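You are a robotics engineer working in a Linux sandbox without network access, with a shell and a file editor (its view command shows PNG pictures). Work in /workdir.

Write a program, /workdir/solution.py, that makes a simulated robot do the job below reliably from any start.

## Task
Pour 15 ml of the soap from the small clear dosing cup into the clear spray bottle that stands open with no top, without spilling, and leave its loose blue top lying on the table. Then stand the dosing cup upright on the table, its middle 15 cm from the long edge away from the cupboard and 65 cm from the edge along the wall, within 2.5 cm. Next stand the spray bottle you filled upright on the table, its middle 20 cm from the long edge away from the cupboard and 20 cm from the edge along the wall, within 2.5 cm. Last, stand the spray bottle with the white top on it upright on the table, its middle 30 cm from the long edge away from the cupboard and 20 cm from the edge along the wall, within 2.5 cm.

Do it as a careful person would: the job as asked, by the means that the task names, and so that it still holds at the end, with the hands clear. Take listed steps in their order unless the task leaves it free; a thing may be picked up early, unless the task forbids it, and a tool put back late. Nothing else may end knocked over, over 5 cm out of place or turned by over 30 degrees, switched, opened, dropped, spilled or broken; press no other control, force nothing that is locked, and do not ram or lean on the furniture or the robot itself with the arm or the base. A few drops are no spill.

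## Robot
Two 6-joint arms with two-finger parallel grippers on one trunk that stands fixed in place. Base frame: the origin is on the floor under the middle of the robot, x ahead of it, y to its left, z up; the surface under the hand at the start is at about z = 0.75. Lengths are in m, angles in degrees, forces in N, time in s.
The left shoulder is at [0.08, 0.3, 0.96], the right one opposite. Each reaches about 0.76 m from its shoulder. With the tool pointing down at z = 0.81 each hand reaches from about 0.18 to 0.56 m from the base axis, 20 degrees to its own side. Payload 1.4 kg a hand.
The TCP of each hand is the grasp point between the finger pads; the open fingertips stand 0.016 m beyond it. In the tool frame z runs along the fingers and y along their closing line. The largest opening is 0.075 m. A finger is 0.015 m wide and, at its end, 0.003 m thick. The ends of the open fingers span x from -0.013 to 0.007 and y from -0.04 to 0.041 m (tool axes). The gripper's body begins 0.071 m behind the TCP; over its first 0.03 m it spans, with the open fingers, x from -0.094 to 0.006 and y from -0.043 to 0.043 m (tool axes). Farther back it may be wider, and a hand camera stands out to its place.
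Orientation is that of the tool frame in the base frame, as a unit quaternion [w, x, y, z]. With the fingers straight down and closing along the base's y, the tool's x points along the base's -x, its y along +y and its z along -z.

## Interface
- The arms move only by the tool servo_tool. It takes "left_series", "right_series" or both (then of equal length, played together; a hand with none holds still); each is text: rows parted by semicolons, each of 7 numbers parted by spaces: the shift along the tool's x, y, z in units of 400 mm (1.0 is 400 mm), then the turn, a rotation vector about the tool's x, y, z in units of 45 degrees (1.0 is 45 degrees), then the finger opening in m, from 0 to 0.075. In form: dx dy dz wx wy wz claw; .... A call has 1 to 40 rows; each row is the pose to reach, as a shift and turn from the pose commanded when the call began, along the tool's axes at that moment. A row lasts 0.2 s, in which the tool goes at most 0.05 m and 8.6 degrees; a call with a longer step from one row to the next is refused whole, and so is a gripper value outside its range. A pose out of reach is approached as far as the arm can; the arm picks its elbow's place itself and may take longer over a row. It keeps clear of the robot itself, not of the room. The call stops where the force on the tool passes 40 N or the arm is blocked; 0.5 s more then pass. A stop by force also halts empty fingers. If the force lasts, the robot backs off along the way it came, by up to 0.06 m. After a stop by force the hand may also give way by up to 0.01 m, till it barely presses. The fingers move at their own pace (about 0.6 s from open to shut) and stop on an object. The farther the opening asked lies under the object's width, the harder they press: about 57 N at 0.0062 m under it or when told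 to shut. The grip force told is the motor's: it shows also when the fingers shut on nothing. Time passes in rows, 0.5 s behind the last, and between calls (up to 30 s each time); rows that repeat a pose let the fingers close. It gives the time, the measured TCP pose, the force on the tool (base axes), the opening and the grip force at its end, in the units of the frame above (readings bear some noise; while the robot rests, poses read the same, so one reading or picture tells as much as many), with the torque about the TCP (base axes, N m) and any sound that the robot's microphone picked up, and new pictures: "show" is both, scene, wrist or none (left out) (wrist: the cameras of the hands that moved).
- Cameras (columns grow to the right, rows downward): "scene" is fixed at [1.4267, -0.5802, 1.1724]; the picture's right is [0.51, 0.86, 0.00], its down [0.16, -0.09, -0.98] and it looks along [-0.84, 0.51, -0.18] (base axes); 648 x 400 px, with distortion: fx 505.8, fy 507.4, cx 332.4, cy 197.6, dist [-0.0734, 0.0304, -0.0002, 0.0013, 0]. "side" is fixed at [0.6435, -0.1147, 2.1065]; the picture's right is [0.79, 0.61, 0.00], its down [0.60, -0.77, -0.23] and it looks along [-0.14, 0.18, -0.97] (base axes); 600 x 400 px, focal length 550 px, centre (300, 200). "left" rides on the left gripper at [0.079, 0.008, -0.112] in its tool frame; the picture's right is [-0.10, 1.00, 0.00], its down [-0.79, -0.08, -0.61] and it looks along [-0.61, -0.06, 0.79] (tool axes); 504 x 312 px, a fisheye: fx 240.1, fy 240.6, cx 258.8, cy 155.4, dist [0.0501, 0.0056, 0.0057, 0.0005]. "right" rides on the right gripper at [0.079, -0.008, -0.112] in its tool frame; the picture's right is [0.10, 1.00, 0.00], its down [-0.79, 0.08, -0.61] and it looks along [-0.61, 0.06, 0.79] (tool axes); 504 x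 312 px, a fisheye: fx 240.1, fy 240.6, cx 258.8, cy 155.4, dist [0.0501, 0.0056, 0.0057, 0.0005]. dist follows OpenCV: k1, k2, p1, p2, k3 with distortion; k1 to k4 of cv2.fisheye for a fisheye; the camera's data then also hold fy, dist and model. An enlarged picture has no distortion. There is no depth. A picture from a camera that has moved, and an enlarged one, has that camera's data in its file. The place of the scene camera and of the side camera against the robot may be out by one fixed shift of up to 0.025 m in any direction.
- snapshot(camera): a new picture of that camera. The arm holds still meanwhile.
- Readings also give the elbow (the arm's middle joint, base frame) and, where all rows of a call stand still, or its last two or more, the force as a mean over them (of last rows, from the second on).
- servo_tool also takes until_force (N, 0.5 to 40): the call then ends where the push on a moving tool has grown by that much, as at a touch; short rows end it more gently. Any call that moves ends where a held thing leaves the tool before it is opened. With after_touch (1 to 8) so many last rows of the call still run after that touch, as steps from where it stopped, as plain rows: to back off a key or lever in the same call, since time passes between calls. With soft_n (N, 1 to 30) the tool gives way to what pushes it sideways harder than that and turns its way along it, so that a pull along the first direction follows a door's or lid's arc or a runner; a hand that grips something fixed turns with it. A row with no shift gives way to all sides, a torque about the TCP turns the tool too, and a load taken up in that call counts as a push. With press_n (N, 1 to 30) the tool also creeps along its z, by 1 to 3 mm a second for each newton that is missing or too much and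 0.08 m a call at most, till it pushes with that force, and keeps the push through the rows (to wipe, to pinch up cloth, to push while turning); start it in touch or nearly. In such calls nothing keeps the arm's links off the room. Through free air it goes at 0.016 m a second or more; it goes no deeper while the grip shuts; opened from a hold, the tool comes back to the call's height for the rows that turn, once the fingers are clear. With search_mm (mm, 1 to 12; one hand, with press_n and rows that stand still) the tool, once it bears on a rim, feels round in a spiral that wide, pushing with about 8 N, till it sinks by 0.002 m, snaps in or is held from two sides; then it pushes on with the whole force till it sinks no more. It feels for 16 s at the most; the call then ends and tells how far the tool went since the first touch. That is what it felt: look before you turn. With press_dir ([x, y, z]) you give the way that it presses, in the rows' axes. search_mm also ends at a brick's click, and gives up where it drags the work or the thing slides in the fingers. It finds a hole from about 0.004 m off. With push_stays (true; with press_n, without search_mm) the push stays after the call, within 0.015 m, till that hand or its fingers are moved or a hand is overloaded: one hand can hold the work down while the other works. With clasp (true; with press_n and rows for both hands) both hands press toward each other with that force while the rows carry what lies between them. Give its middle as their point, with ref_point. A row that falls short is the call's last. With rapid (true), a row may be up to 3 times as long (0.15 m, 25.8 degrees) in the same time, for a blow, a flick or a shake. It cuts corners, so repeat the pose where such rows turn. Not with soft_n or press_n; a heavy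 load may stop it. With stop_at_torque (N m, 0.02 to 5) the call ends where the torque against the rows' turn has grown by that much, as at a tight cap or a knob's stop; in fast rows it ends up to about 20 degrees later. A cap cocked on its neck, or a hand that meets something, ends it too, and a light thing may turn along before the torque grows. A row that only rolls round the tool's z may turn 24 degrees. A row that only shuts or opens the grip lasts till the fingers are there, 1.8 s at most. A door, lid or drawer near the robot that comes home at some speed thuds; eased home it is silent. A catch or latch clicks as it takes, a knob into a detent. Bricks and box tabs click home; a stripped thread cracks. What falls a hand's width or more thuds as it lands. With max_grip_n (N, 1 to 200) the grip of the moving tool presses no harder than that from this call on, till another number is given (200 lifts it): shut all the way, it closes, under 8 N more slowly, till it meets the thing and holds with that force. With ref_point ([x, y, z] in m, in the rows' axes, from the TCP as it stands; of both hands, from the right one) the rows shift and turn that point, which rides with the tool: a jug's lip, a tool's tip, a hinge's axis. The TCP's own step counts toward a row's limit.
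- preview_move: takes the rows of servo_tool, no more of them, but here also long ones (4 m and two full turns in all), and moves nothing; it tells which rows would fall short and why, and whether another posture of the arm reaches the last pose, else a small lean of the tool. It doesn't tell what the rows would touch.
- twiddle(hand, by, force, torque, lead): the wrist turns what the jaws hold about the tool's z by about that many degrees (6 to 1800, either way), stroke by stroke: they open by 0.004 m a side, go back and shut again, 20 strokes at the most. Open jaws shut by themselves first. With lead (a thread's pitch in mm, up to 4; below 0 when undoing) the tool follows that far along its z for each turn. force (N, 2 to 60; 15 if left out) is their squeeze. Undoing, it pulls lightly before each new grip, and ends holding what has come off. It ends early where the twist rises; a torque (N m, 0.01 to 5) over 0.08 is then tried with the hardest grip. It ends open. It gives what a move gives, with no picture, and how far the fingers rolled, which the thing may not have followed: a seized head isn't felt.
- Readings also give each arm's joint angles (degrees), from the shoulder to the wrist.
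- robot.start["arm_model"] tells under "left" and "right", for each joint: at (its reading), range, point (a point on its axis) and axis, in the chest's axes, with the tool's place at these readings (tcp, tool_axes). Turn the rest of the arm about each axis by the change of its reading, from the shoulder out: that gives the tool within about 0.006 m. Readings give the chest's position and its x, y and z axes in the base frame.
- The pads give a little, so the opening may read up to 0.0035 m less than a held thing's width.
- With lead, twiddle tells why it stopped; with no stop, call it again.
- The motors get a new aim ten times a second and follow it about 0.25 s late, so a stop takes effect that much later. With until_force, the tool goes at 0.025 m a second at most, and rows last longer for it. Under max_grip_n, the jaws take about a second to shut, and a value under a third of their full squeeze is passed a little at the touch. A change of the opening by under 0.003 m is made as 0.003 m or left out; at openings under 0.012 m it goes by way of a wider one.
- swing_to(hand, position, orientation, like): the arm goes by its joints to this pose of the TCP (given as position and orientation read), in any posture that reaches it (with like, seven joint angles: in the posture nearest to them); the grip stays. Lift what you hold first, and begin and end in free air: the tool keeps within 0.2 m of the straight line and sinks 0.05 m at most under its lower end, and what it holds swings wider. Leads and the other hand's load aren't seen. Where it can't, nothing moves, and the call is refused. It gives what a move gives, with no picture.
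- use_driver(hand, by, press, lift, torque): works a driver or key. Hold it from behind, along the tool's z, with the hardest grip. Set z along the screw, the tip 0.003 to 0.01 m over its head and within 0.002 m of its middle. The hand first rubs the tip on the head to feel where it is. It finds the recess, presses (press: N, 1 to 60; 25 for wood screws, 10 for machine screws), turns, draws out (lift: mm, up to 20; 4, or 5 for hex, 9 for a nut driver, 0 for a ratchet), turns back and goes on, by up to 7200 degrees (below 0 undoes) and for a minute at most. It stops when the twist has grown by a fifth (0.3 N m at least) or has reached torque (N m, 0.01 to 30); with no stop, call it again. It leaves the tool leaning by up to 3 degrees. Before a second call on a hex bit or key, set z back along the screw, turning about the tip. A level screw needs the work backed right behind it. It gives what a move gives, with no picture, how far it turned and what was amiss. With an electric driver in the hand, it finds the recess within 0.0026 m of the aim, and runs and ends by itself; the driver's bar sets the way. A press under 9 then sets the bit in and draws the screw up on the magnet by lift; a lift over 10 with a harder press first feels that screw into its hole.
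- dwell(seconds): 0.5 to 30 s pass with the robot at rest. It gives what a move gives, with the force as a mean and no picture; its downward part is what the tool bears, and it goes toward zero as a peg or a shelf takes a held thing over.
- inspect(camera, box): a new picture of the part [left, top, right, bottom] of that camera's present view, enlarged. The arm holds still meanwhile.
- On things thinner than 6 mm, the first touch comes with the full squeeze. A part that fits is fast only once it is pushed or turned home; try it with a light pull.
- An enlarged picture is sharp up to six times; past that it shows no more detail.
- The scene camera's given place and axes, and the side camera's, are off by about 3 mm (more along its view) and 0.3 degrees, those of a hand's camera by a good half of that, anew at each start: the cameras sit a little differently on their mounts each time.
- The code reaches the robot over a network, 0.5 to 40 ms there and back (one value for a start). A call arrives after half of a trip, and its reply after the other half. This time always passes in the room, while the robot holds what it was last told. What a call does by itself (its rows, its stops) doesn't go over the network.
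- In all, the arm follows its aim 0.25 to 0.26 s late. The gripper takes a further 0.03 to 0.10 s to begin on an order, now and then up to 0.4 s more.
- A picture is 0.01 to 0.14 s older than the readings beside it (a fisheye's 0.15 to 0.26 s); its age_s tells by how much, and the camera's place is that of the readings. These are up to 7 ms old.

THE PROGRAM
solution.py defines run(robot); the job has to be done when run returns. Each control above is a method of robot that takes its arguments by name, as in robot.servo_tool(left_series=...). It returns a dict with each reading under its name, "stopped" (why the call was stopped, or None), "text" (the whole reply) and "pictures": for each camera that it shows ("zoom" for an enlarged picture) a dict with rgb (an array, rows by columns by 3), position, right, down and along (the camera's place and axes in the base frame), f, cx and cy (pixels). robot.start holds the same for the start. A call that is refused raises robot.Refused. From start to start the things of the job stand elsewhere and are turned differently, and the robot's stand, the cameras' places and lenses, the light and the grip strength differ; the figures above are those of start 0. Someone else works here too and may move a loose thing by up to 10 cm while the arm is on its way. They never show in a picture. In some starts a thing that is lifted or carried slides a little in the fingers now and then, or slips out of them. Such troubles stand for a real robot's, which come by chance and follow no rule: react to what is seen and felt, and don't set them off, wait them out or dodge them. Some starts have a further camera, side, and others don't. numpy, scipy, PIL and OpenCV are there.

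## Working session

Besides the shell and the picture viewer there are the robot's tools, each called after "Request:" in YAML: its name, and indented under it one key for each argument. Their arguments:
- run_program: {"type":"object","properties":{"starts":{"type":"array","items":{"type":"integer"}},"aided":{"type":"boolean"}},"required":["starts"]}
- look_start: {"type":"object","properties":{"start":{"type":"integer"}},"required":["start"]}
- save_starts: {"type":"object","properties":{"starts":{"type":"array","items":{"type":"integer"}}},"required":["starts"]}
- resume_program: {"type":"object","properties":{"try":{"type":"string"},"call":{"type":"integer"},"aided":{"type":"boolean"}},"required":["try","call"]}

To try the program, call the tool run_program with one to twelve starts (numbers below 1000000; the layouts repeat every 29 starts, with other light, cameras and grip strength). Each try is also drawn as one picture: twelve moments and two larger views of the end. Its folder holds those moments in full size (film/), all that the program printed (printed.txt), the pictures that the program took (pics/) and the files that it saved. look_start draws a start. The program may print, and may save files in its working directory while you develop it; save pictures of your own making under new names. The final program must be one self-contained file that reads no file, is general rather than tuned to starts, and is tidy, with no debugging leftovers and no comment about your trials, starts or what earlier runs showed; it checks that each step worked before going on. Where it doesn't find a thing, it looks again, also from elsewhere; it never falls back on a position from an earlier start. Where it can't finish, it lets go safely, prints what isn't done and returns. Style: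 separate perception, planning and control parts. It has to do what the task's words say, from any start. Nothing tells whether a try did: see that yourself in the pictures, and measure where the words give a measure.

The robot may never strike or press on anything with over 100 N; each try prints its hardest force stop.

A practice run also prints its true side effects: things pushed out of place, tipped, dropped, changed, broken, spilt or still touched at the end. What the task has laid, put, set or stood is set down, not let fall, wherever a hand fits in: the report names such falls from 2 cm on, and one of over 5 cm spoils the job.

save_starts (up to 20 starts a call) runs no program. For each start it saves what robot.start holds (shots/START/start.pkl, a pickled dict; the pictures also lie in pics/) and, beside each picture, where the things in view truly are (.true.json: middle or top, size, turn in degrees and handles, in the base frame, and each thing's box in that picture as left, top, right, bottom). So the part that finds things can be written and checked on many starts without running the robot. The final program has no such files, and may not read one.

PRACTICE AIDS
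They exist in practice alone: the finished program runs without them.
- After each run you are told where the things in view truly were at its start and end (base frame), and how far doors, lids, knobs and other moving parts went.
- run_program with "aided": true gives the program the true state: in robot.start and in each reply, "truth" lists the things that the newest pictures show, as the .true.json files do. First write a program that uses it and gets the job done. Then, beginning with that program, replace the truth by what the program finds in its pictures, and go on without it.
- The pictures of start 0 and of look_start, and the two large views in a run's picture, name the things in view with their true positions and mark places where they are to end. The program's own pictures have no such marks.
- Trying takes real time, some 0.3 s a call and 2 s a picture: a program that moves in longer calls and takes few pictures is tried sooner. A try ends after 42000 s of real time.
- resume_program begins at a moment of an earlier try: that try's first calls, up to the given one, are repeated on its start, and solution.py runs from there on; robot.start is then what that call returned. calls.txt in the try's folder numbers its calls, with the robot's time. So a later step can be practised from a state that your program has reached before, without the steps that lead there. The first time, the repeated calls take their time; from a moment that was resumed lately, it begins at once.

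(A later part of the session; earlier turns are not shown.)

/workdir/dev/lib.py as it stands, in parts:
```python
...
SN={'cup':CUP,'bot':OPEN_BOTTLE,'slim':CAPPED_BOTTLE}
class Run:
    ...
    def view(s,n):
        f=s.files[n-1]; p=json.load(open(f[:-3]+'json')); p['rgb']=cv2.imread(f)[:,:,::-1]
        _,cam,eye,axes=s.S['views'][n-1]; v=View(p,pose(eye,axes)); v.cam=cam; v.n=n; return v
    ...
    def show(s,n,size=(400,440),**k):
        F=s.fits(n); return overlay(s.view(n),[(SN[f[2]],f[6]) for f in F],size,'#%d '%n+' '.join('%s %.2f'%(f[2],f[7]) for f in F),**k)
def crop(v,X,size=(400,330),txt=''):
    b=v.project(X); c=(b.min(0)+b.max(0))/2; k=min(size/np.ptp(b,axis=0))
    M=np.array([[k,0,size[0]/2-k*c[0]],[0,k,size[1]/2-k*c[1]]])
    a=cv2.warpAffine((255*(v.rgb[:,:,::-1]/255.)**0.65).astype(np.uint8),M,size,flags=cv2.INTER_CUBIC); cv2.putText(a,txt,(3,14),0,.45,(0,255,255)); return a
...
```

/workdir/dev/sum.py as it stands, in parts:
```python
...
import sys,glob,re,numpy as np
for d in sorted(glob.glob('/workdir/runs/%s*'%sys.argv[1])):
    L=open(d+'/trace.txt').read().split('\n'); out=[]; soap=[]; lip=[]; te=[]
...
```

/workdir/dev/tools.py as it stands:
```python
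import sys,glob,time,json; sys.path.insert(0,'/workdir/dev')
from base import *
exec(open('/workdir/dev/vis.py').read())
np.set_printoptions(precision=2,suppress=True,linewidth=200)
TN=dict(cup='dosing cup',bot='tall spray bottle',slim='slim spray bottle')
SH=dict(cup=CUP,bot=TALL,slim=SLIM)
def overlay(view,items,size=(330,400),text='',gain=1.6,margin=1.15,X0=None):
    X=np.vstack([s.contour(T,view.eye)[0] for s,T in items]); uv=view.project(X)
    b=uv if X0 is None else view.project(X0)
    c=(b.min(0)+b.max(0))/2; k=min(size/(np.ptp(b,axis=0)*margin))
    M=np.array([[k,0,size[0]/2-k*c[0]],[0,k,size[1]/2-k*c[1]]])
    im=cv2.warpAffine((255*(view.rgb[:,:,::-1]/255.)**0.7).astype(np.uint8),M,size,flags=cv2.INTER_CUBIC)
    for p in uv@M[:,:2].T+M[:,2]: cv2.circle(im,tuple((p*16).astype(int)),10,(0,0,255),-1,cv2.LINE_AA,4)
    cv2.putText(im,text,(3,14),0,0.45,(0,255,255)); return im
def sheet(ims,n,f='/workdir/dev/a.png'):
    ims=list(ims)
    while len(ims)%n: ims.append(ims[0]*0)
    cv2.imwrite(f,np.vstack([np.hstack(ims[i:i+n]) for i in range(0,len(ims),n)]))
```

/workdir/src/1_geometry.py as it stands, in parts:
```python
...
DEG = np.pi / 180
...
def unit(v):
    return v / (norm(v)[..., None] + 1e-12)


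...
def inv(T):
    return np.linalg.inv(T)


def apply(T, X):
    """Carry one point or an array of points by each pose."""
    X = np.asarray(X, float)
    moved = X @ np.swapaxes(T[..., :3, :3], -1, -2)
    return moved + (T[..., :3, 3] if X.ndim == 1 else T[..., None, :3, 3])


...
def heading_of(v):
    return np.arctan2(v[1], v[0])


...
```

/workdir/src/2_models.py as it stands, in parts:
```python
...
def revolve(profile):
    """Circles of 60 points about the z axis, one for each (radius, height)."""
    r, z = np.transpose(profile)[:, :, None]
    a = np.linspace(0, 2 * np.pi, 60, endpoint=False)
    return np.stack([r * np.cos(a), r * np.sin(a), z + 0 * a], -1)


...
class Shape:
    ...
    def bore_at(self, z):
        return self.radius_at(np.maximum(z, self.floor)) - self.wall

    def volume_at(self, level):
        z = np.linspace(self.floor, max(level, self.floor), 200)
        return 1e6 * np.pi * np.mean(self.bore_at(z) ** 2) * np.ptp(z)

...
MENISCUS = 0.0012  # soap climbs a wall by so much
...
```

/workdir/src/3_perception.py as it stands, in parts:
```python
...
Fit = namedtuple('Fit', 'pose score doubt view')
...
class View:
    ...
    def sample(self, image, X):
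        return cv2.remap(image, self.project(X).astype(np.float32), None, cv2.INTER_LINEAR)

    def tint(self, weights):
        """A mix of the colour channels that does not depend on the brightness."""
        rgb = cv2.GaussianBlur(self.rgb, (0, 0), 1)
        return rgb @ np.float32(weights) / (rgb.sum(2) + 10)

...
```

```bash
cd /workdir && grep -n "left\|TROUBLE" runs/021_start21/trace.txt | head -30 | cut -c1-150; grep -A1 " left " runs/021_start21/trace.txt | grep learn | head -20 | cut -c1-120
```

```text
7:  10.9   move left 18 to [314. 246. 960.] miss [-0.6 -0.2  1.4] q [  2. -36. 144.  26.  69. -19.] F [ 2. -0.  2.] w 75.0
23:  10.9    #29 left  cup  0.84 vis 1.00 [ -0.  -11.8  11.2] [ 0.3 -3.1  0. ] tilt 3.1
25:  10.9    #30 left  cup  0.97 vis 1.00 [0.4 0.1 0.2] [-0.3  0.4  0. ] tilt 0.5
28:  10.9       soap cup left 21.76 ml
33:  10.9    #34 left  bot  0.80 vis 0.31 [ 33.4  18.2 -56.7] [0.  0.2 0. ] tilt 0.2
35:  10.9    #35 left  bot  0.62 vis 0.78 [ 23.3 -15.2 -13.8] [-1.2  0.6  0. ] tilt 1.3
38:  10.9       soap bot left 31.60 ml
41:  44.0   move left 17 to [309. -17. 920.] miss [-0.3  1.  -1.9] q [ 52.  11. 113.  22.  95.   3.] F [-2.  6. -2.] w 75.0
52:  44.0    #44 left  cup  0.82 vis 1.00 [ 14.1 -79.2 -41.1] [-3.2  0.7  0. ] tilt 3.3
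54:  44.0 TROUBLE the dosing cup is not where it was
61:  54.9   move left 18 to [314. 246. 960.] miss [-0.5 -0.6  0.6] q [  2. -35. 147.  22.  71. -20.] F [ 3.  0. -0.] w 75.0
76:  54.9    #72 left  cup  0.83 vis 1.00 [-14.7 -24.4  36.6] [-1.1 -2.7  0. ] tilt 3.0
78:  54.9    #73 left  cup  0.96 vis 1.00 [0.9 0.1 0.5] [-0.2  0.4  0. ] tilt 0.5
81:  54.9       soap cup left 21.90 ml
86:  54.9    #77 left  bot  0.72 vis 0.72 [-0.3  2.6 -1.1] [-1.1 -0.3  0. ] tilt 1.1
88:  54.9    #78 left  bot  0.82 vis 0.75 [ 1.2 -0.7 -0.3] [-0.6 -0.4  0. ] tilt 0.7
91:  54.9       soap bot left 0.00 ml
94:  79.0   move left 18 to [309. -17. 920.] miss [-0.6 -0.6 -1.5] q [ 53.   8. 114.  21.  92.   3.] F [-0.  0. -1.] w 75.0
105:  79.0    #87 left  cup  0.83 vis 1.00 [ 26.4 -48.8 -67.7] [-0.1  1.1  0. ] tilt 1.1
107:  79.0 TROUBLE the dosing cup is not where it was
114:  89.4   move left 18 to [314. 246. 960.] miss [0.2 0.3 2.1] q [  2. -38. 146.  24.  67. -20.] F [ 1. -2.  0.] w 75.0
129:  89.4    #115 left  cup  0.84 vis 1.00 [ 1.7 -1.9 -2.4] [ 0.  -0.4  0. ] tilt 0.4
131:  89.4    #116 left  cup  0.97 vis 1.00 [-0.2  0.3  0.3] [0.1 0.5 0. ] tilt 0.5
134:  89.4       soap cup left 21.76 ml
139:  89.4    #120 left  bot  0.72 vis 0.75 [-1.2  2.  -0.7] [-0.5 -0.2  0. ] tilt 0.6
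141:  89.4    #121 left  bot  0.82 vis 0.76 [ 0.7 -0.2  0. ] [-0.2 -0.3  0. ] tilt 0.4
144:  89.4       soap bot left 0.00 ml
147: 113.4   move left 17 to [308. -17. 920.] miss [-0.7  1.3 -2.3] q [ 53.   8. 115.  19.  93.   3.] F [-1.  4.  0.] w 75.0
158: 113.4    #130 left  cup  0.80 vis 1.00 [-4.6 -9.5  6.6] [-1.2  1.4  0. ] tilt 1.9
160: 119.0   move left 11 to [335. -47. 823.] miss [-1.9 -0.1 -1.5] q [ 53.  23. 131. -26.  92.   3.] F [0. 0. 3.] w 75.0
  10.9   learn True [-2.3  8.1 -6.6] shift [ 3.  4. -3.] twist [-0.8  2.4 -1.9]
  10.9   learn True [ -3.1 -14.3  18.3] shift [-4.  1. 10.] twist [ 2.4 -1.  -0.7]
  44.0   learn False [0. 0. 0.] shift [-4.  1. 10.] twist [ 2.4 -1.  -0.7]
  54.9   learn True [  3.7  15.  -18.7] shift [ 3.  6. -3.] twist [-0.6  2.4 -1.8]
  54.9   learn True [ 0.9 -3.8  1.9] shift [ 4.  1. -1.] twist [-0.8  2.5 -1.3]
  79.0   learn False [0. 0. 0.] shift [ 4.  1. -1.] twist [-0.8  2.5 -1.3]
  89.4   learn True [-1.   1.5  1.6] shift [4. 2. 0.] twist [-0.8  2.6 -1.6]
  89.4   learn True [ 2.1 -1.5  1.2] shift [6. 1. 2.] twist [-0.7  2.7 -1.2]
 113.4   learn True [ 1.4  6.4 -5.6] shift [ 4.  3. -4.] twist [-2.1  3.  -0.5]
 119.0   learn True [-2.6  0.2  0.2] shift [ 1.  2. -3.] twist [-2.3  3.3  0.2]
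 121.3   learn True [ 0.6  1.8 -1.1] shift [ 2.  5. -5.] twist [-1.7  2.9  1. ]
 140.4   learn True [ 0.6 -2.1  0.1] shift [ 3.  1. -3.] twist [0.9 3.2 1.6] vs truth [-1.9  7.4  1.7] tilt 41.9/42 hold
 143.2   learn True [ 0.3 -0.3 -0.5] shift [ 4.  1. -5.] twist [1.2 3.  1.8] vs truth [-1.8  7.   1. ] tilt 49.6/50 hold
 145.8   learn True [ 0.1 -1.  -0.3] shift [ 4.  1. -5.] twist [1.3 3.  2.2] vs truth [-2.6  6.6  0.5] tilt 54.3/54 hold
 151.0   learn True [ 0.1 -0.1 -0.6] shift [ 4.  2. -6.] twist [1.3 2.6 2.3] vs truth [-2.6  7.5  1.4] tilt 58.7/58 hold
 156.3   learn True [0.5 0.2 0.1] shift [ 5.  3. -6.] twist [1.2 2.4 1.7] vs truth [-2.3  6.5  1.2] tilt 62.7/63 hold [ 
 161.9   learn True [ 0.9 -0.2 -0.8] shift [ 5.  3. -6.] twist [1.3 2.4 1.7] vs truth [-3.   6.8  0.5] tilt 67.8/68 hold
 167.1   learn True [ 0.5 -0.  -0.9] shift [ 6.  4. -7.] twist [1.6 2.4 2.2] vs truth [-3.4  7.   0.1] tilt 72.0/72 hold
 172.1   learn True [ 0.3 -0.1 -0.8] shift [ 7.  4. -8.] twist [1.8 2.3 2.6] vs truth [-3.6  7.2  0.3] tilt 76.1/76 hold
 176.4   learn True [ 0.6 -0.2 -0. ] shift [ 7.  4. -8.] twist [1.6 2.2 2.3] vs truth [-3.3  7.   0. ] tilt 78.0/78 hold
```

```bash
cd /workdir/dev && cat > t.py <<'E'
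from lib import *
a=Run('021*t5'); b=Run('021*t21')
ims=[a.show(30),a.show(43),b.show(34),b.show(44),b.show(87),b.show(130)]
sheet(ims,3)
E
python3 t.py; sed -n '/def overlay/,$p' tools.py
```

```text
def overlay(view,items,size=(330,400),text='',gain=1.6,margin=1.15,X0=None):
    X=np.vstack([s.contour(T,view.eye)[0] for s,T in items]); uv=view.project(X)
    b=uv if X0 is None else view.project(X0)
    c=(b.min(0)+b.max(0))/2; k=min(size/(np.ptp(b,axis=0)*margin))
    M=np.array([[k,0,size[0]/2-k*c[0]],[0,k,size[1]/2-k*c[1]]])
    im=cv2.warpAffine((255*(view.rgb[:,:,::-1]/255.)**0.7).astype(np.uint8),M,size,flags=cv2.INTER_CUBIC)
    for p in uv@M[:,:2].T+M[:,2]: cv2.circle(im,tuple((p*16).astype(int)),10,(0,0,255),-1,cv2.LINE_AA,4)
    cv2.putText(im,text,(3,14),0,0.45,(0,255,255)); return im
def sheet(ims,n,f='/workdir/dev/a.png'):
    ims=list(ims)
    while len(ims)%n: ims.append(ims[0]*0)
    cv2.imwrite(f,np.vstack([np.hstack(ims[i:i+n]) for i in range(0,len(ims),n)]))
```

View /workdir/dev/a.png

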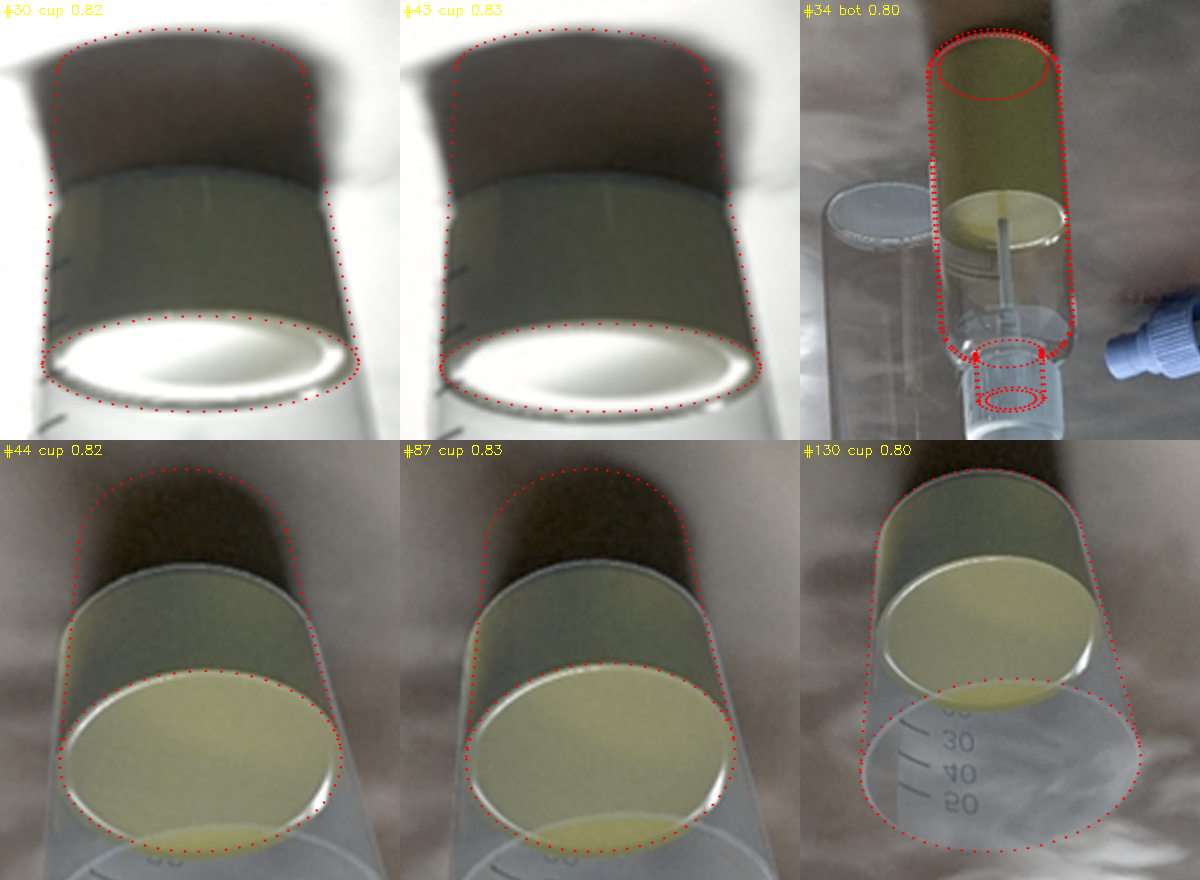

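```bash
cd /workdir/dev; grep -n " bot \|WATCH" ../runs/021_start0/trace.txt | sed -n 10,75p | cut -c1-130
```

```text
37:  11.0    #37 left  bot  0.84 vis 1.00 [-3.3 -3.6  0.9] [0.3 1.1 0. ] tilt 1.1
39:  11.0    #38 left  bot  0.87 vis 1.00 [ 0.7 -0.4 -0.4] [0.5 0.7 0. ] tilt 0.9
40:  11.0       soap bot scene 0.00 ml
41:  11.0       soap bot right 0.00 ml
42:  11.0       soap bot left 0.00 ml
46:  51.8    #40 scene bot  0.74 vis 1.00 [-0.9  0.7 -0.4] [-0.  0.  0.] tilt 0.0
48:  51.8 update cup [677.9 -90.8] vs truth [11.9 -1.8  0. ] tilt 0.0/0 bot [502.6 129. ] vs truth [11.6  0.   0. ] tilt 0.0/0 sli
49:  51.8    #44 left  bot  0.83 vis 1.00 [ 0.4 -0.2 -0.2] [0.4 0.5 0. ] tilt 0.7
55:  51.8    #47 right bot  0.82 vis 1.00 [-1.5  4.9  7.4] [-0.6  0.4  0. ] tilt 0.7
58:  59.8    #48 right bot  0.77 vis 1.00 [-1.9  0.2  2.5] [-0.5  0.4  0. ] tilt 0.6
61:  62.5    #49 right bot  0.83 vis 1.00 [-2.3 -0.4 -0.9] [ 2.4 -2.2  0. ] tilt 3.3
68:  71.2    #51 HELD  bot  0.77 vis 0.86 [-0.3 -0.2  0.1] [ 0.3 -0.2  0. ] tilt 0.2
69:  71.2    #52 scene bot  0.73 vis 0.76 [ 1.2 -0.9  0.5] [-0.5  0.7 -0. ] tilt 0.9
71:  71.2    #53 left  bot  0.72 vis 0.65 [ 12.3 -10.1  -9. ] [ 2.3 -1.9 -0. ] tilt 2.3
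74:  71.2    #54 HELD  bot  0.77 vis 0.86 [-0.2 -0.1  0.1] [ 0.3 -0.1 -0. ] tilt 0.3
78:  75.4    #55 HELD  bot  0.77 vis 0.86 [-0.1 -0.   0.1] [ 0.2 -0.2 -0. ] tilt 0.4
79:  75.4    #56 scene bot  0.81 vis 0.77 [-0.3  1.  -0.5] [-0.7  1.2 -0. ] tilt 1.6
81:  75.4    #57 side  bot  0.69 vis 0.28 [-9.2  8.  25.6] [ 2.  -1.4 -0. ] tilt 1.4
83:  75.4    #58 left  bot  0.76 vis 0.71 [ 6.5 -5.7 -0.7] [ 1.3  1.6 -0. ] tilt 2.9
87:  79.6    #59 HELD  bot  0.80 vis 0.86 [-0.1 -0.3  0. ] [ 0.1 -0.4  0. ] tilt 0.1
88:  79.6    #60 scene bot  0.75 vis 0.77 [ 6.1 -5.   1.9] [-2.2 -1.  -0. ] tilt 2.3
91:  81.6    #61 scene bot  0.74 vis 0.76 [ 7.7 -5.8  3.5] [-1.9 -1.2 -0. ] tilt 2.2
94:  83.1    #62 scene bot  0.76 vis 0.77 [ 9.3 -6.9  3.4] [-2.  -1.2 -0. ] tilt 2.3
97:  84.5    #63 scene bot  0.74 vis 0.76 [10.4 -7.4  3.8] [-2.1 -1.1 -0. ] tilt 2.3
103:  93.6    #66 scene bot  0.78 vis 1.00 [ 3.5  1.2 -0.7] [-0.1  0.1  0. ] tilt 0.1
104:  93.6 update cup [677.7 -90.9] vs truth [11.7 -1.9  0. ] tilt 0.0/0 slim [563.8 168.3] vs truth [13.8 -1.7  0. ] tilt 0.0/0 b
110:  99.6    #71 scene bot  0.80 vis 1.00 [-3.1  2.1 -1.1] [-0.1  0.1  0. ] tilt 0.1
111:  99.6 update cup [677.9 -90.8] vs truth [11.9 -1.8  0. ] tilt 0.0/0 slim [563.9 168.2] vs truth [13.9 -1.8  0. ] tilt 0.0/0 b
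112:  99.6    #74 left  bot  0.84 vis 1.00 [ 3.5 -2.4 -2.6] [1. 0. 0.] tilt 1.0
137: 118.0    #85 scene bot  0.61 vis 0.64 [-8.7  6.8 -3.3] [ 0. -0.  0.] tilt 0.0
138: 118.0    #86 side  bot  0.92 vis 1.00 [ 1.1 -2.5  5.3] [0. 0. 0.] tilt 0.0
139: 118.0 update slim [563.8 168.2] vs truth [13.8 -1.8  0. ] tilt 0.0/0 bot [441.7 105.5] vs truth [11.7 -2.5  0. ] tilt 0.0/0 c
140: 118.0    #89 left  bot  0.78 vis 1.00 [ 4.7 -2.8 -3.6] [2.4 1.4 0. ] tilt 2.8
142: 118.0    #90 scene bot  0.60 vis 0.64 [-8.5  8.3 -3.2] [ 0. -0.  0.] tilt 0.0
143: 118.0    #91 side  bot  0.92 vis 1.00 [ 0.8 -0.8  5.1] [0. 0. 0.] tilt 0.0
144: 118.0    #92 left  bot  0.81 vis 1.00 [ 3.4 -2.2 -2.4] [2.3 1.3 0. ] tilt 2.6
157: 130.3    #98 right bot  0.82 vis 0.89 [ 0.8 -0.3  4.3] [1.5 0.3 0. ] tilt 1.6
159: 130.3    #99 scene bot  0.75 vis 0.95 [ 0.7 -1.1  1.1] [-0.1  0.1  0. ] tilt 0.1
160: 130.3       soap bot scene 0.00 ml
161: 130.3    #100 left  bot  0.88 vis 1.00 [ 1.3  0.1 -0.6] [1.1 0.4 0. ] tilt 1.2
162: 130.3       soap bot left 0.00 ml
163: 130.3  WATCH lip [-15.7  -0.3  44.9] tilt 39.6 ml 0.00 true [-16.3  -0.2  44. ] 40
172: 134.1    #105 right bot  0.96 vis 0.64 [ 1.3 -2.5  5.5] [0.  0.1 0. ] tilt 0.2
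174: 134.1    #106 scene bot  0.77 vis 0.86 [-4.5  2.5 -1.3] [-0.1  0.1  0. ] tilt 0.1
175: 134.1       soap bot scene 0.00 ml
176: 134.1    #107 left  bot  0.89 vis 1.00 [ 1.4  0.1 -0.6] [1.1 0.5 0. ] tilt 1.2
177: 134.1       soap bot left 0.00 ml
178: 134.1  WATCH lip [-13.5  -0.5  31.2] tilt 50.0 ml 0.00 true [-14.3  -1.   29.8] 49
190: 139.4    #112 right bot  0.97 vis 0.55 [ 0.3 -2.9  6.3] [0.  0.1 0. ] tilt 0.1
192: 139.4    #113 scene bot  0.80 vis 0.76 [-7.6  4.7 -2.7] [-0.1  0.1  0. ] tilt 0.1
193: 139.4       soap bot scene 0.00 ml
194: 139.4    #114 left  bot  0.87 vis 1.00 [ 1.3  0.1 -0.6] [1.1 0.4 0. ] tilt 1.2
195: 139.4       soap bot left 0.00 ml
196: 139.4  WATCH lip [ 4.8  1.  14. ] tilt 53.8 ml 0.00 true [ 4.1  1.  12.5] 54
205: 145.2    #119 right bot  0.97 vis 0.54 [-0.4 -2.6  5.4] [0.  0.3 0. ] tilt 0.3
207: 145.2    #120 scene bot  0.76 vis 0.80 [-4.2  2.3 -1.5] [-0.1  0.1  0. ] tilt 0.1
208: 145.2       soap bot scene 0.00 ml
209: 145.2    #121 left  bot  0.88 vis 1.00 [0.2 1.2 0.4] [-0.9 -1.4  0. ] tilt 1.7
210: 145.2       soap bot left 0.43 ml
211: 145.2  WATCH lip [ 4.8  0.8 12.2] tilt 58.9 ml 0.21 true [ 3.5  0.8 11.5] 59
220: 150.8    #126 right bot  0.95 vis 0.55 [ 1.2 -2.4  5.7] [-0.3 -0.3  0. ] tilt 0.5
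222: 150.8    #127 scene bot  0.74 vis 0.85 [-0.4 -0.3 -0.1] [-0.1  0.1  0. ] tilt 0.1
223: 150.8       soap bot scene 0.65 ml
224: 150.8    #128 left  bot  0.82 vis 1.00 [-1.1  2.4  0.7] [ 0.3 -0.   0. ] tilt 0.3
225: 150.8       soap bot left 0.11 ml
226: 150.8  WATCH lip [ 5.8  1.1 13.9] tilt 63.2 ml 0.38 true [ 5.7  1.8 12. ] 63
```

```bash
cd /workdir/dev && cat > t.py <<'E'
from lib import *
a=Run('021*t0')
ims=[]
for cam in ('scene','left'):
    F=[f for f in a.S['fits'] if f[1]==cam and f[2]=='bot' and f[0]>126]
    F=F[1:5]+F[6:7]+F[-1:]
    for f in F:
        v=a.view(f[0]); im=crop(v,apply(f[6],revolve([(.025,-.008),(.025,.125)]).reshape(-1,3)),(230,480),'')
        if cam=='left': im=np.ascontiguousarray(im[::-1,::-1])
        cv2.putText(im,'#%d'%f[0],(3,14),0,.45,(0,255,255)); ims.append(im)
sheet(ims,6)
E
python3 t.py
```

```text
(no output)
```

View /workdir/dev/a.png

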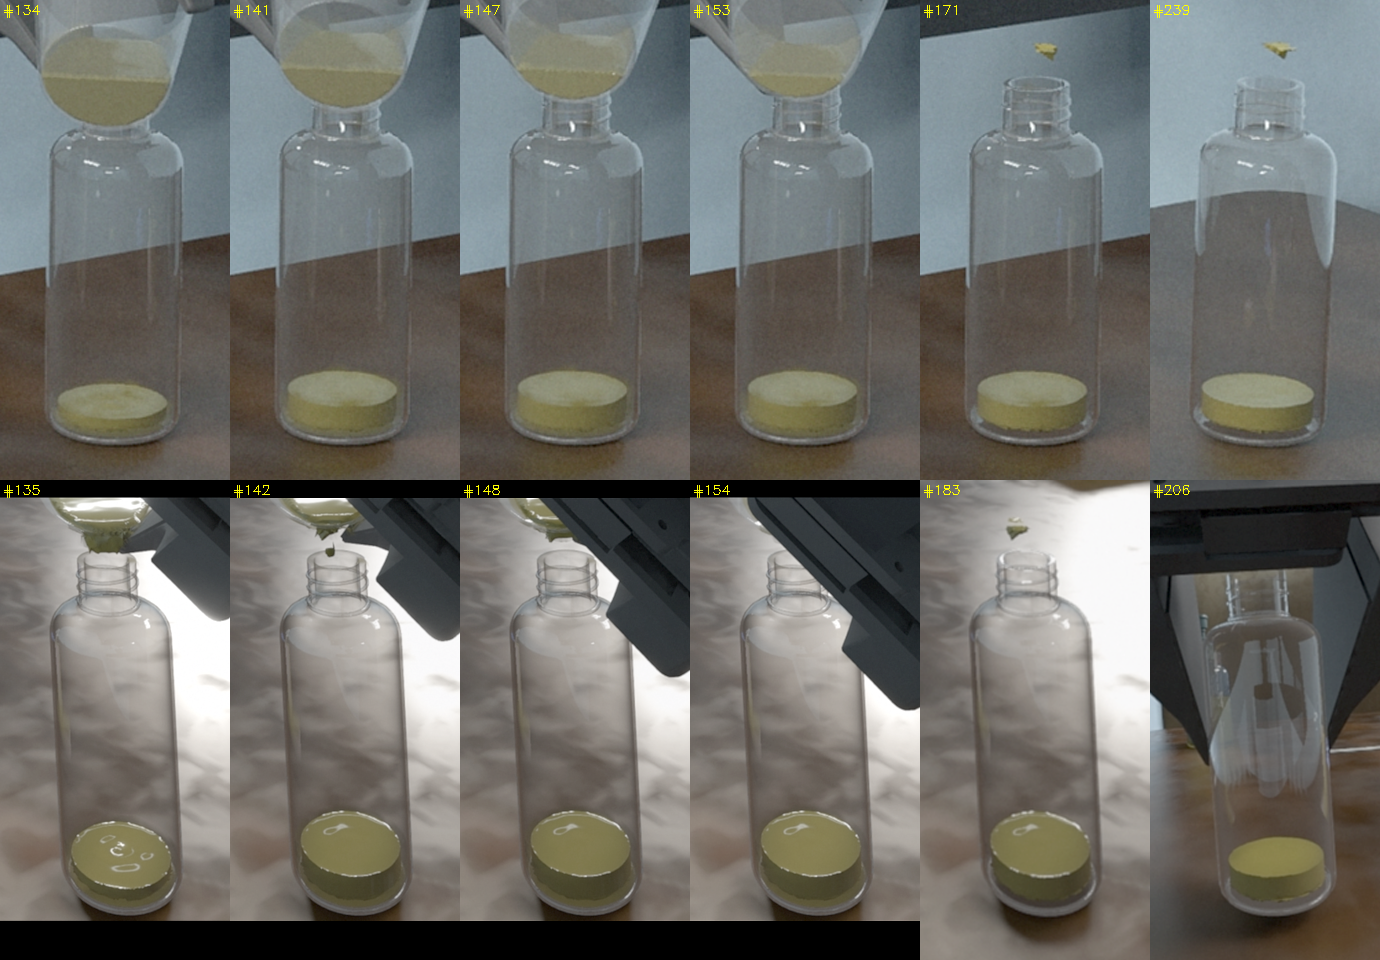

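```bash
cd /workdir/dev; cat > t_soap.py <<'E'
from lib import *
def prof(found,shape):
    levels, band = np.arange(-0.002, 0.046, 0.0001), 10
    angles = heading_of(-apply(inv(found.pose), found.view.eye)) + np.linspace(-55, 55, 45) * DEG
    r = shape.bore_at(levels)[:, None]
    shores = np.dstack([r * np.cos(angles), r * np.sin(angles), levels[:, None] + 0 * angles])
    green = np.median(found.view.sample(found.view.tint([-1, 2, -1]), apply(found.pose, shores)), 1)
    drop = np.convolve(green, np.repeat([-1, 1], band) / band, 'valid')
    i=drop.argmax()
    return shape.volume_at(levels[i + band] - MENISCUS), drop.max()
for d in sorted(glob.glob('/workdir/runs/%s*'%sys.argv[1])):
    r=Run(d.split('/')[-1]); out=[]
    for f in r.S['fits']:
        if f[4]==0.008 and f[1]!='side' and f[2]=='cup' and f[0]>22:
            v=r.view(f[0]); ml,c=prof(Fit(f[6],0,0,v),SN[f[2]])
            out.append('#%d%s %.1f(%.3f %.2f e%.0f)'%(f[0],f[1][0],ml,c,f[7],np.arcsin(unit(v.eye-f[6][:3,3])[2])/DEG))
    print(d.split('start')[1],*out)
E
python3 t_soap.py 021
```

```text
0 #29s 21.2(0.049 0.96 e25) #31r 21.5(0.066 0.99 e23) #33l 20.9(0.035 0.77 e20) #175s 1.7(0.017 0.97 e22) #177r 1.9(0.032 1.00 e37) #179l 1.6(0.037 0.87 e23)
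1 #26s 21.2(0.058 1.00 e33) #28r 21.2(0.050 1.00 e27) #30l 8.3(0.021 0.69 e24) #128s 2.3(0.033 1.00 e28) #130l 2.4(0.041 0.86 e22)
14 #26s 21.2(0.054 1.00 e35) #28r 21.5(0.069 0.99 e24) #30l 44.4(0.021 0.64 e19) #112s 5.0(0.045 1.00 e29) #114l 5.4(0.032 0.77 e22)
2 #30s 21.2(0.054 1.00 e30) #32r 21.5(0.066 0.99 e25) #34l 20.7(0.032 0.83 e22) #163s 5.7(0.049 0.99 e28) #165r 5.7(0.069 1.00 e34)
20 #30s 21.4(0.047 1.00 e32) #32r 21.4(0.061 0.99 e24) #34l 21.2(0.036 0.75 e19) #145s 5.3(0.028 1.00 e33) #147r 4.8(0.056 1.00 e33) #149l 1.2(0.024 0.78 e19) #215s 5.3(0.039 1.00 e33) #270s 5.4(0.038 1.00 e33)
21 #26s 21.1(0.046 1.00 e35) #28r 21.5(0.071 1.00 e38) #30l 21.8(0.041 0.97 e27) #49s 21.2(0.046 1.00 e35) #69s 21.2(0.045 1.00 e35) #71r 21.4(0.055 1.00 e37) #73l 21.9(0.038 0.96 e25) #92s 21.2(0.047 1.00 e35) #112s 21.1(0.047 1.00 e35) #114r 21.5(0.059 1.00 e37) #116l 21.8(0.042 0.97 e27) #213s 4.9(0.046 0.99 e35) #215l 5.7(0.030 0.89 e23)
247 #26s 21.4(0.061 0.98 e29) #28r 21.5(0.062 0.97 e29) #30l 37.8(0.012 0.64 e25) #117s 5.2(0.048 0.98 e26)
3 #30s 20.9(0.085 1.00 e47) #32r 21.2(0.060 1.00 e30) #34l 46.5(0.013 0.45 e19) #134s 2.7(0.037 0.99 e38)
5 #27s 21.2(0.048 1.00 e35) #29r 21.5(0.067 0.99 e26) #31l 42.1(0.024 0.77 e21) #143s 4.7(0.042 1.00 e33) #163s 4.7(0.041 1.00 e33) #200s 4.7(0.042 1.00 e33) #237s 4.7(0.041 1.00 e33) #273s 4.7(0.041 1.00 e33) #309s 4.7(0.041 1.00 e33)
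9 #27s 21.4(0.045 1.00 e36) #29r 21.5(0.068 1.00 e22) #31l 47.9(0.020 0.65 e19) #130s 6.7(0.044 0.99 e26)
```

```bash
cd /workdir && grep -n "TROUBLE\|SLIPPED\|TAKE\|PUT" runs/021_start20/trace.txt | tr '\n' ';'; echo; for n in $(grep -n TROUBLE runs/021_start20/trace.txt | cut -d: -f1); do sed -n "$((n-9)),$((n))p" runs/021_start20/trace.txt | cut -c1-190; done
```

```text
44:  10.9 TAKE cup;231: 131.3 PUT;278: 148.8 TAKE bot;305: 176.7 PUT;332: 197.3 TAKE slim;363: 219.1 PUT;375: 228.4 TROUBLE the left arm is held back;382: 230.7 PUT;420: 250.1 TAKE slim;447: 282.8 PUT;459: 292.2 TROUBLE the left arm is held back;466: 294.4 PUT;503: 314.2 TAKE slim;530: 344.8 PUT;545: 353.8 SLIPPED;
 219.1  plan carry the spray bottle with the white top 0.30
 224.5   move left 18 to [669. 254. 831.] miss [-1.5  0.7 -1.5] q [  1.  62.  53.  22.  76. -10.] F [1. 0. 1.] w 31.5
 224.5    #199 HELD  slim 0.79 vis 0.60 [ 1.2 -0.5  0.4] [-0.2  0.   0. ] tilt 1.7
 224.5    #200 scene slim 0.93 vis 0.34 [-19.7 119.4 -18.7] [-1.2  1.7  0. ] tilt 2.5
 224.5   learn True [ 0.4  5.8 10.6] shift [-24. -10.   9.] twist [-4.7  0.5  1.6] vs truth [-19.4   8.9  16.3] tilt 1.6/2 hold [ 0.7  1.4 45.5] 44.6
 224.5    #201 right slim 0.73 vis 0.57 [ 23.5  18.  -24.2] [-1.8  0.9  0.1] tilt 2.2
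 224.5   learn True [ 0.3 -0.7 -1.1] shift [-23. -11.   8.] twist [-4.6  0.5  1.7] vs truth [-18.9   8.2  14.7] tilt 1.6/2 hold [ 0.5  1.4 46. ] 44.6
 227.5   move left 8 to [670. 253. 803.] miss [4.8 0.1 7.8] q [ 1. 64. 57. 14. 75. -9.] F [-5. -0.  4.] w 31.5
 228.4   move left 2 to [670. 253. 803.] miss [5.9 0.6 8.1] q [ 1. 64. 57. 13. 75. -9.] F [8. 1. 3.] w 31.5
 228.4 TROUBLE the left arm is held back
 282.8  plan carry the spray bottle with the white top 0.26
 288.1   move left 18 to [669. 254. 829.] miss [-2.   0.8 -3.4] q [  1.  61.  55.  21.  75. -10.] F [-3. -1.  1.] w 31.2
 288.1    #255 HELD  slim 0.81 vis 0.57 [ 1.2 -0.3  0.5] [-0.1 -0.   0. ] tilt 1.3
 288.1    #256 scene slim 0.85 vis 0.33 [-17.5 101.  -12.1] [-0.8  1.4  0. ] tilt 2.4
 288.1   learn True [-1.2 13.  12.6] shift [-25.  -5.  11.] twist [-6.1  0.9  1.8] vs truth [-20.6  18.2  15.5] tilt 3.1/2 hold [ 0.6  1.3 45.6] 43.6
 288.1    #257 right slim 0.75 vis 0.54 [  8.6 -13.9 -15.9] [-0.4  1.   0.1] tilt 3.5
 288.1   learn True [ 1.4 -8.5  0.5] shift [-24. -10.  11.] twist [-4.8  0.5  1.9] vs truth [-18.7   9.6  16.1] tilt 2.8/2 hold [ 0.1  1.3 45.4] 43.0
 291.1   move left 8 to [669. 253. 802.] miss [ 5.7 -1.   9.7] q [ 1. 63. 61.  9. 75. -8.] F [ 4. -0.  2.] w 31.2
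 292.2   move left 3 to [669. 253. 802.] miss [6.4 1.8 9.3] q [ 1. 63. 61.  9. 74. -9.] F [3. 1. 3.] w 31.2
 292.2 TROUBLE the left arm is held back
```

```bash
cd /workdir && for s in 1 5 20 21; do echo == $s; grep -B2 -A3 SLIPPED runs/021_start$s/trace.txt | grep -v move | cut -c1-175 | sed 's/shift.*twist \[[^]]*\]//'; done
```

```text
== 1
  76.6    #65 HELD  cup  0.75 vis 0.65 [ 0.8 -3.5 -0.8] [-3.  -0.4 -1.6] tilt 47.1
  76.6   learn True [-0.   0.1  0. ]  vs truth [-16.8  -5.7   0.5] tilt 47.0/49 hold [-2.4  0.5 27.2] 43.7
  76.6 SLIPPED
  76.6    #66 scene cup  0.89 vis 0.64 [-19.5   9.5  -6.6] [ 3.4 -0.1  1.2] tilt 50.2
  76.6   learn True [-0.3  1.6  0.1]  vs truth [-17.3  -2.8   0.5] tilt 49.1/49 hold [-1.6  0.5 28.1] 41.2
  76.6    #67 right cup  0.88 vis 0.49 [ 7.5 15.4 -2.7] [ 1.9 -0.2  0.5] tilt 51.0
--
 106.6    #100 HELD  cup  0.83 vis 0.65 [-0.2  2.4  0.9] [ 2.3 -0.4  1.7] tilt 76.2
 106.6   learn True [ 0. -0. -0.]  vs truth [-18.9  -1.3   1.4] tilt 78.8/76 hold [ 2.1  0.5 29.5] 37.5
 106.6 SLIPPED
 106.6    #101 scene cup  0.87 vis 0.65 [-7.1  0.8 -3.6] [-3.7  0.8 -1.8] tilt 75.0
 106.6   learn True [ 0.1 -0.3 -0.3]  vs truth [-18.5  -2.7   0.4] tilt 76.4/76 hold [ 1.2  0.5 28.7] 40.4
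 106.6    #102 left  bot  0.90 vis 0.39 [-1.6  0.8  2.9] [-0.3 -0.3  0. ] tilt 0.4
== 5
 116.8    #87 HELD  cup  0.82 vis 0.71 [1.1 1.8 0.3] [ 5.7 -2.  -0. ] tilt 5.3
 116.8   learn True [-0. -0.  0.]  vs truth [ 19.8 -14.4  -1.7] tilt 4.8/2 hold [-3.4  0.8 31.2] 45.3
 116.8 SLIPPED
 120.8    #88 HELD  cup  0.88 vis 0.71 [-1.1 -1.5  1.1] [-0.2  0.3 -0.3] tilt 38.7
 120.8    #89 scene cup  0.79 vis 0.72 [-33.4  22.1 -21.7] [-1.7  1.9 -2. ] tilt 40.0
== 20
 353.8    #313 HELD  slim 0.74 vis 0.70 [-0.2 -0.1 -3.5] [-0.2 -0.   0. ] tilt 0.7
 353.8   learn True [0.  0.  0.2]  vs truth [-17.1   1.3  -2.1] tilt 0.2/1 hold [-0.7  1.3 57.1] 45.9
 353.8 SLIPPED
 353.8    #314 scene slim 0.90 vis 0.46 [-3.4 20.7 -6.6] [ 0.5 -0.3  0. ] tilt 0.6
 353.8   learn True [0.  0.6 0.3]  vs truth [-17.2   2.   -1.5] tilt 0.5/1 hold [-0.5  1.3 56.8] 46.2
 353.8    #315 right slim 0.78 vis 0.46 [10.7 12.2 -2.7] [-1.8 -0.6 -0. ] tilt 2.1
== 21
 136.5    #145 HELD  cup  0.86 vis 0.71 [-0.4  1.2  2.6] [-5.7 -2.6 -0. ] tilt 5.6
 136.5   learn True [ 0. -0. -0.]  vs truth [ 3.5 16.5 -2.5] tilt 5.4/2 hold [-0.   0.5 30.5] 45.7
 136.5 SLIPPED
 140.4    #146 HELD  cup  0.85 vis 0.70 [ 0.4 -0.3  0.1] [ 0.1 -0.1 -0. ] tilt 39.2
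 140.4    #147 scene cup  0.91 vis 0.67 [-12.8  -4.8  -7.3] [4.8 1.5 2.6] tilt 43.2
```

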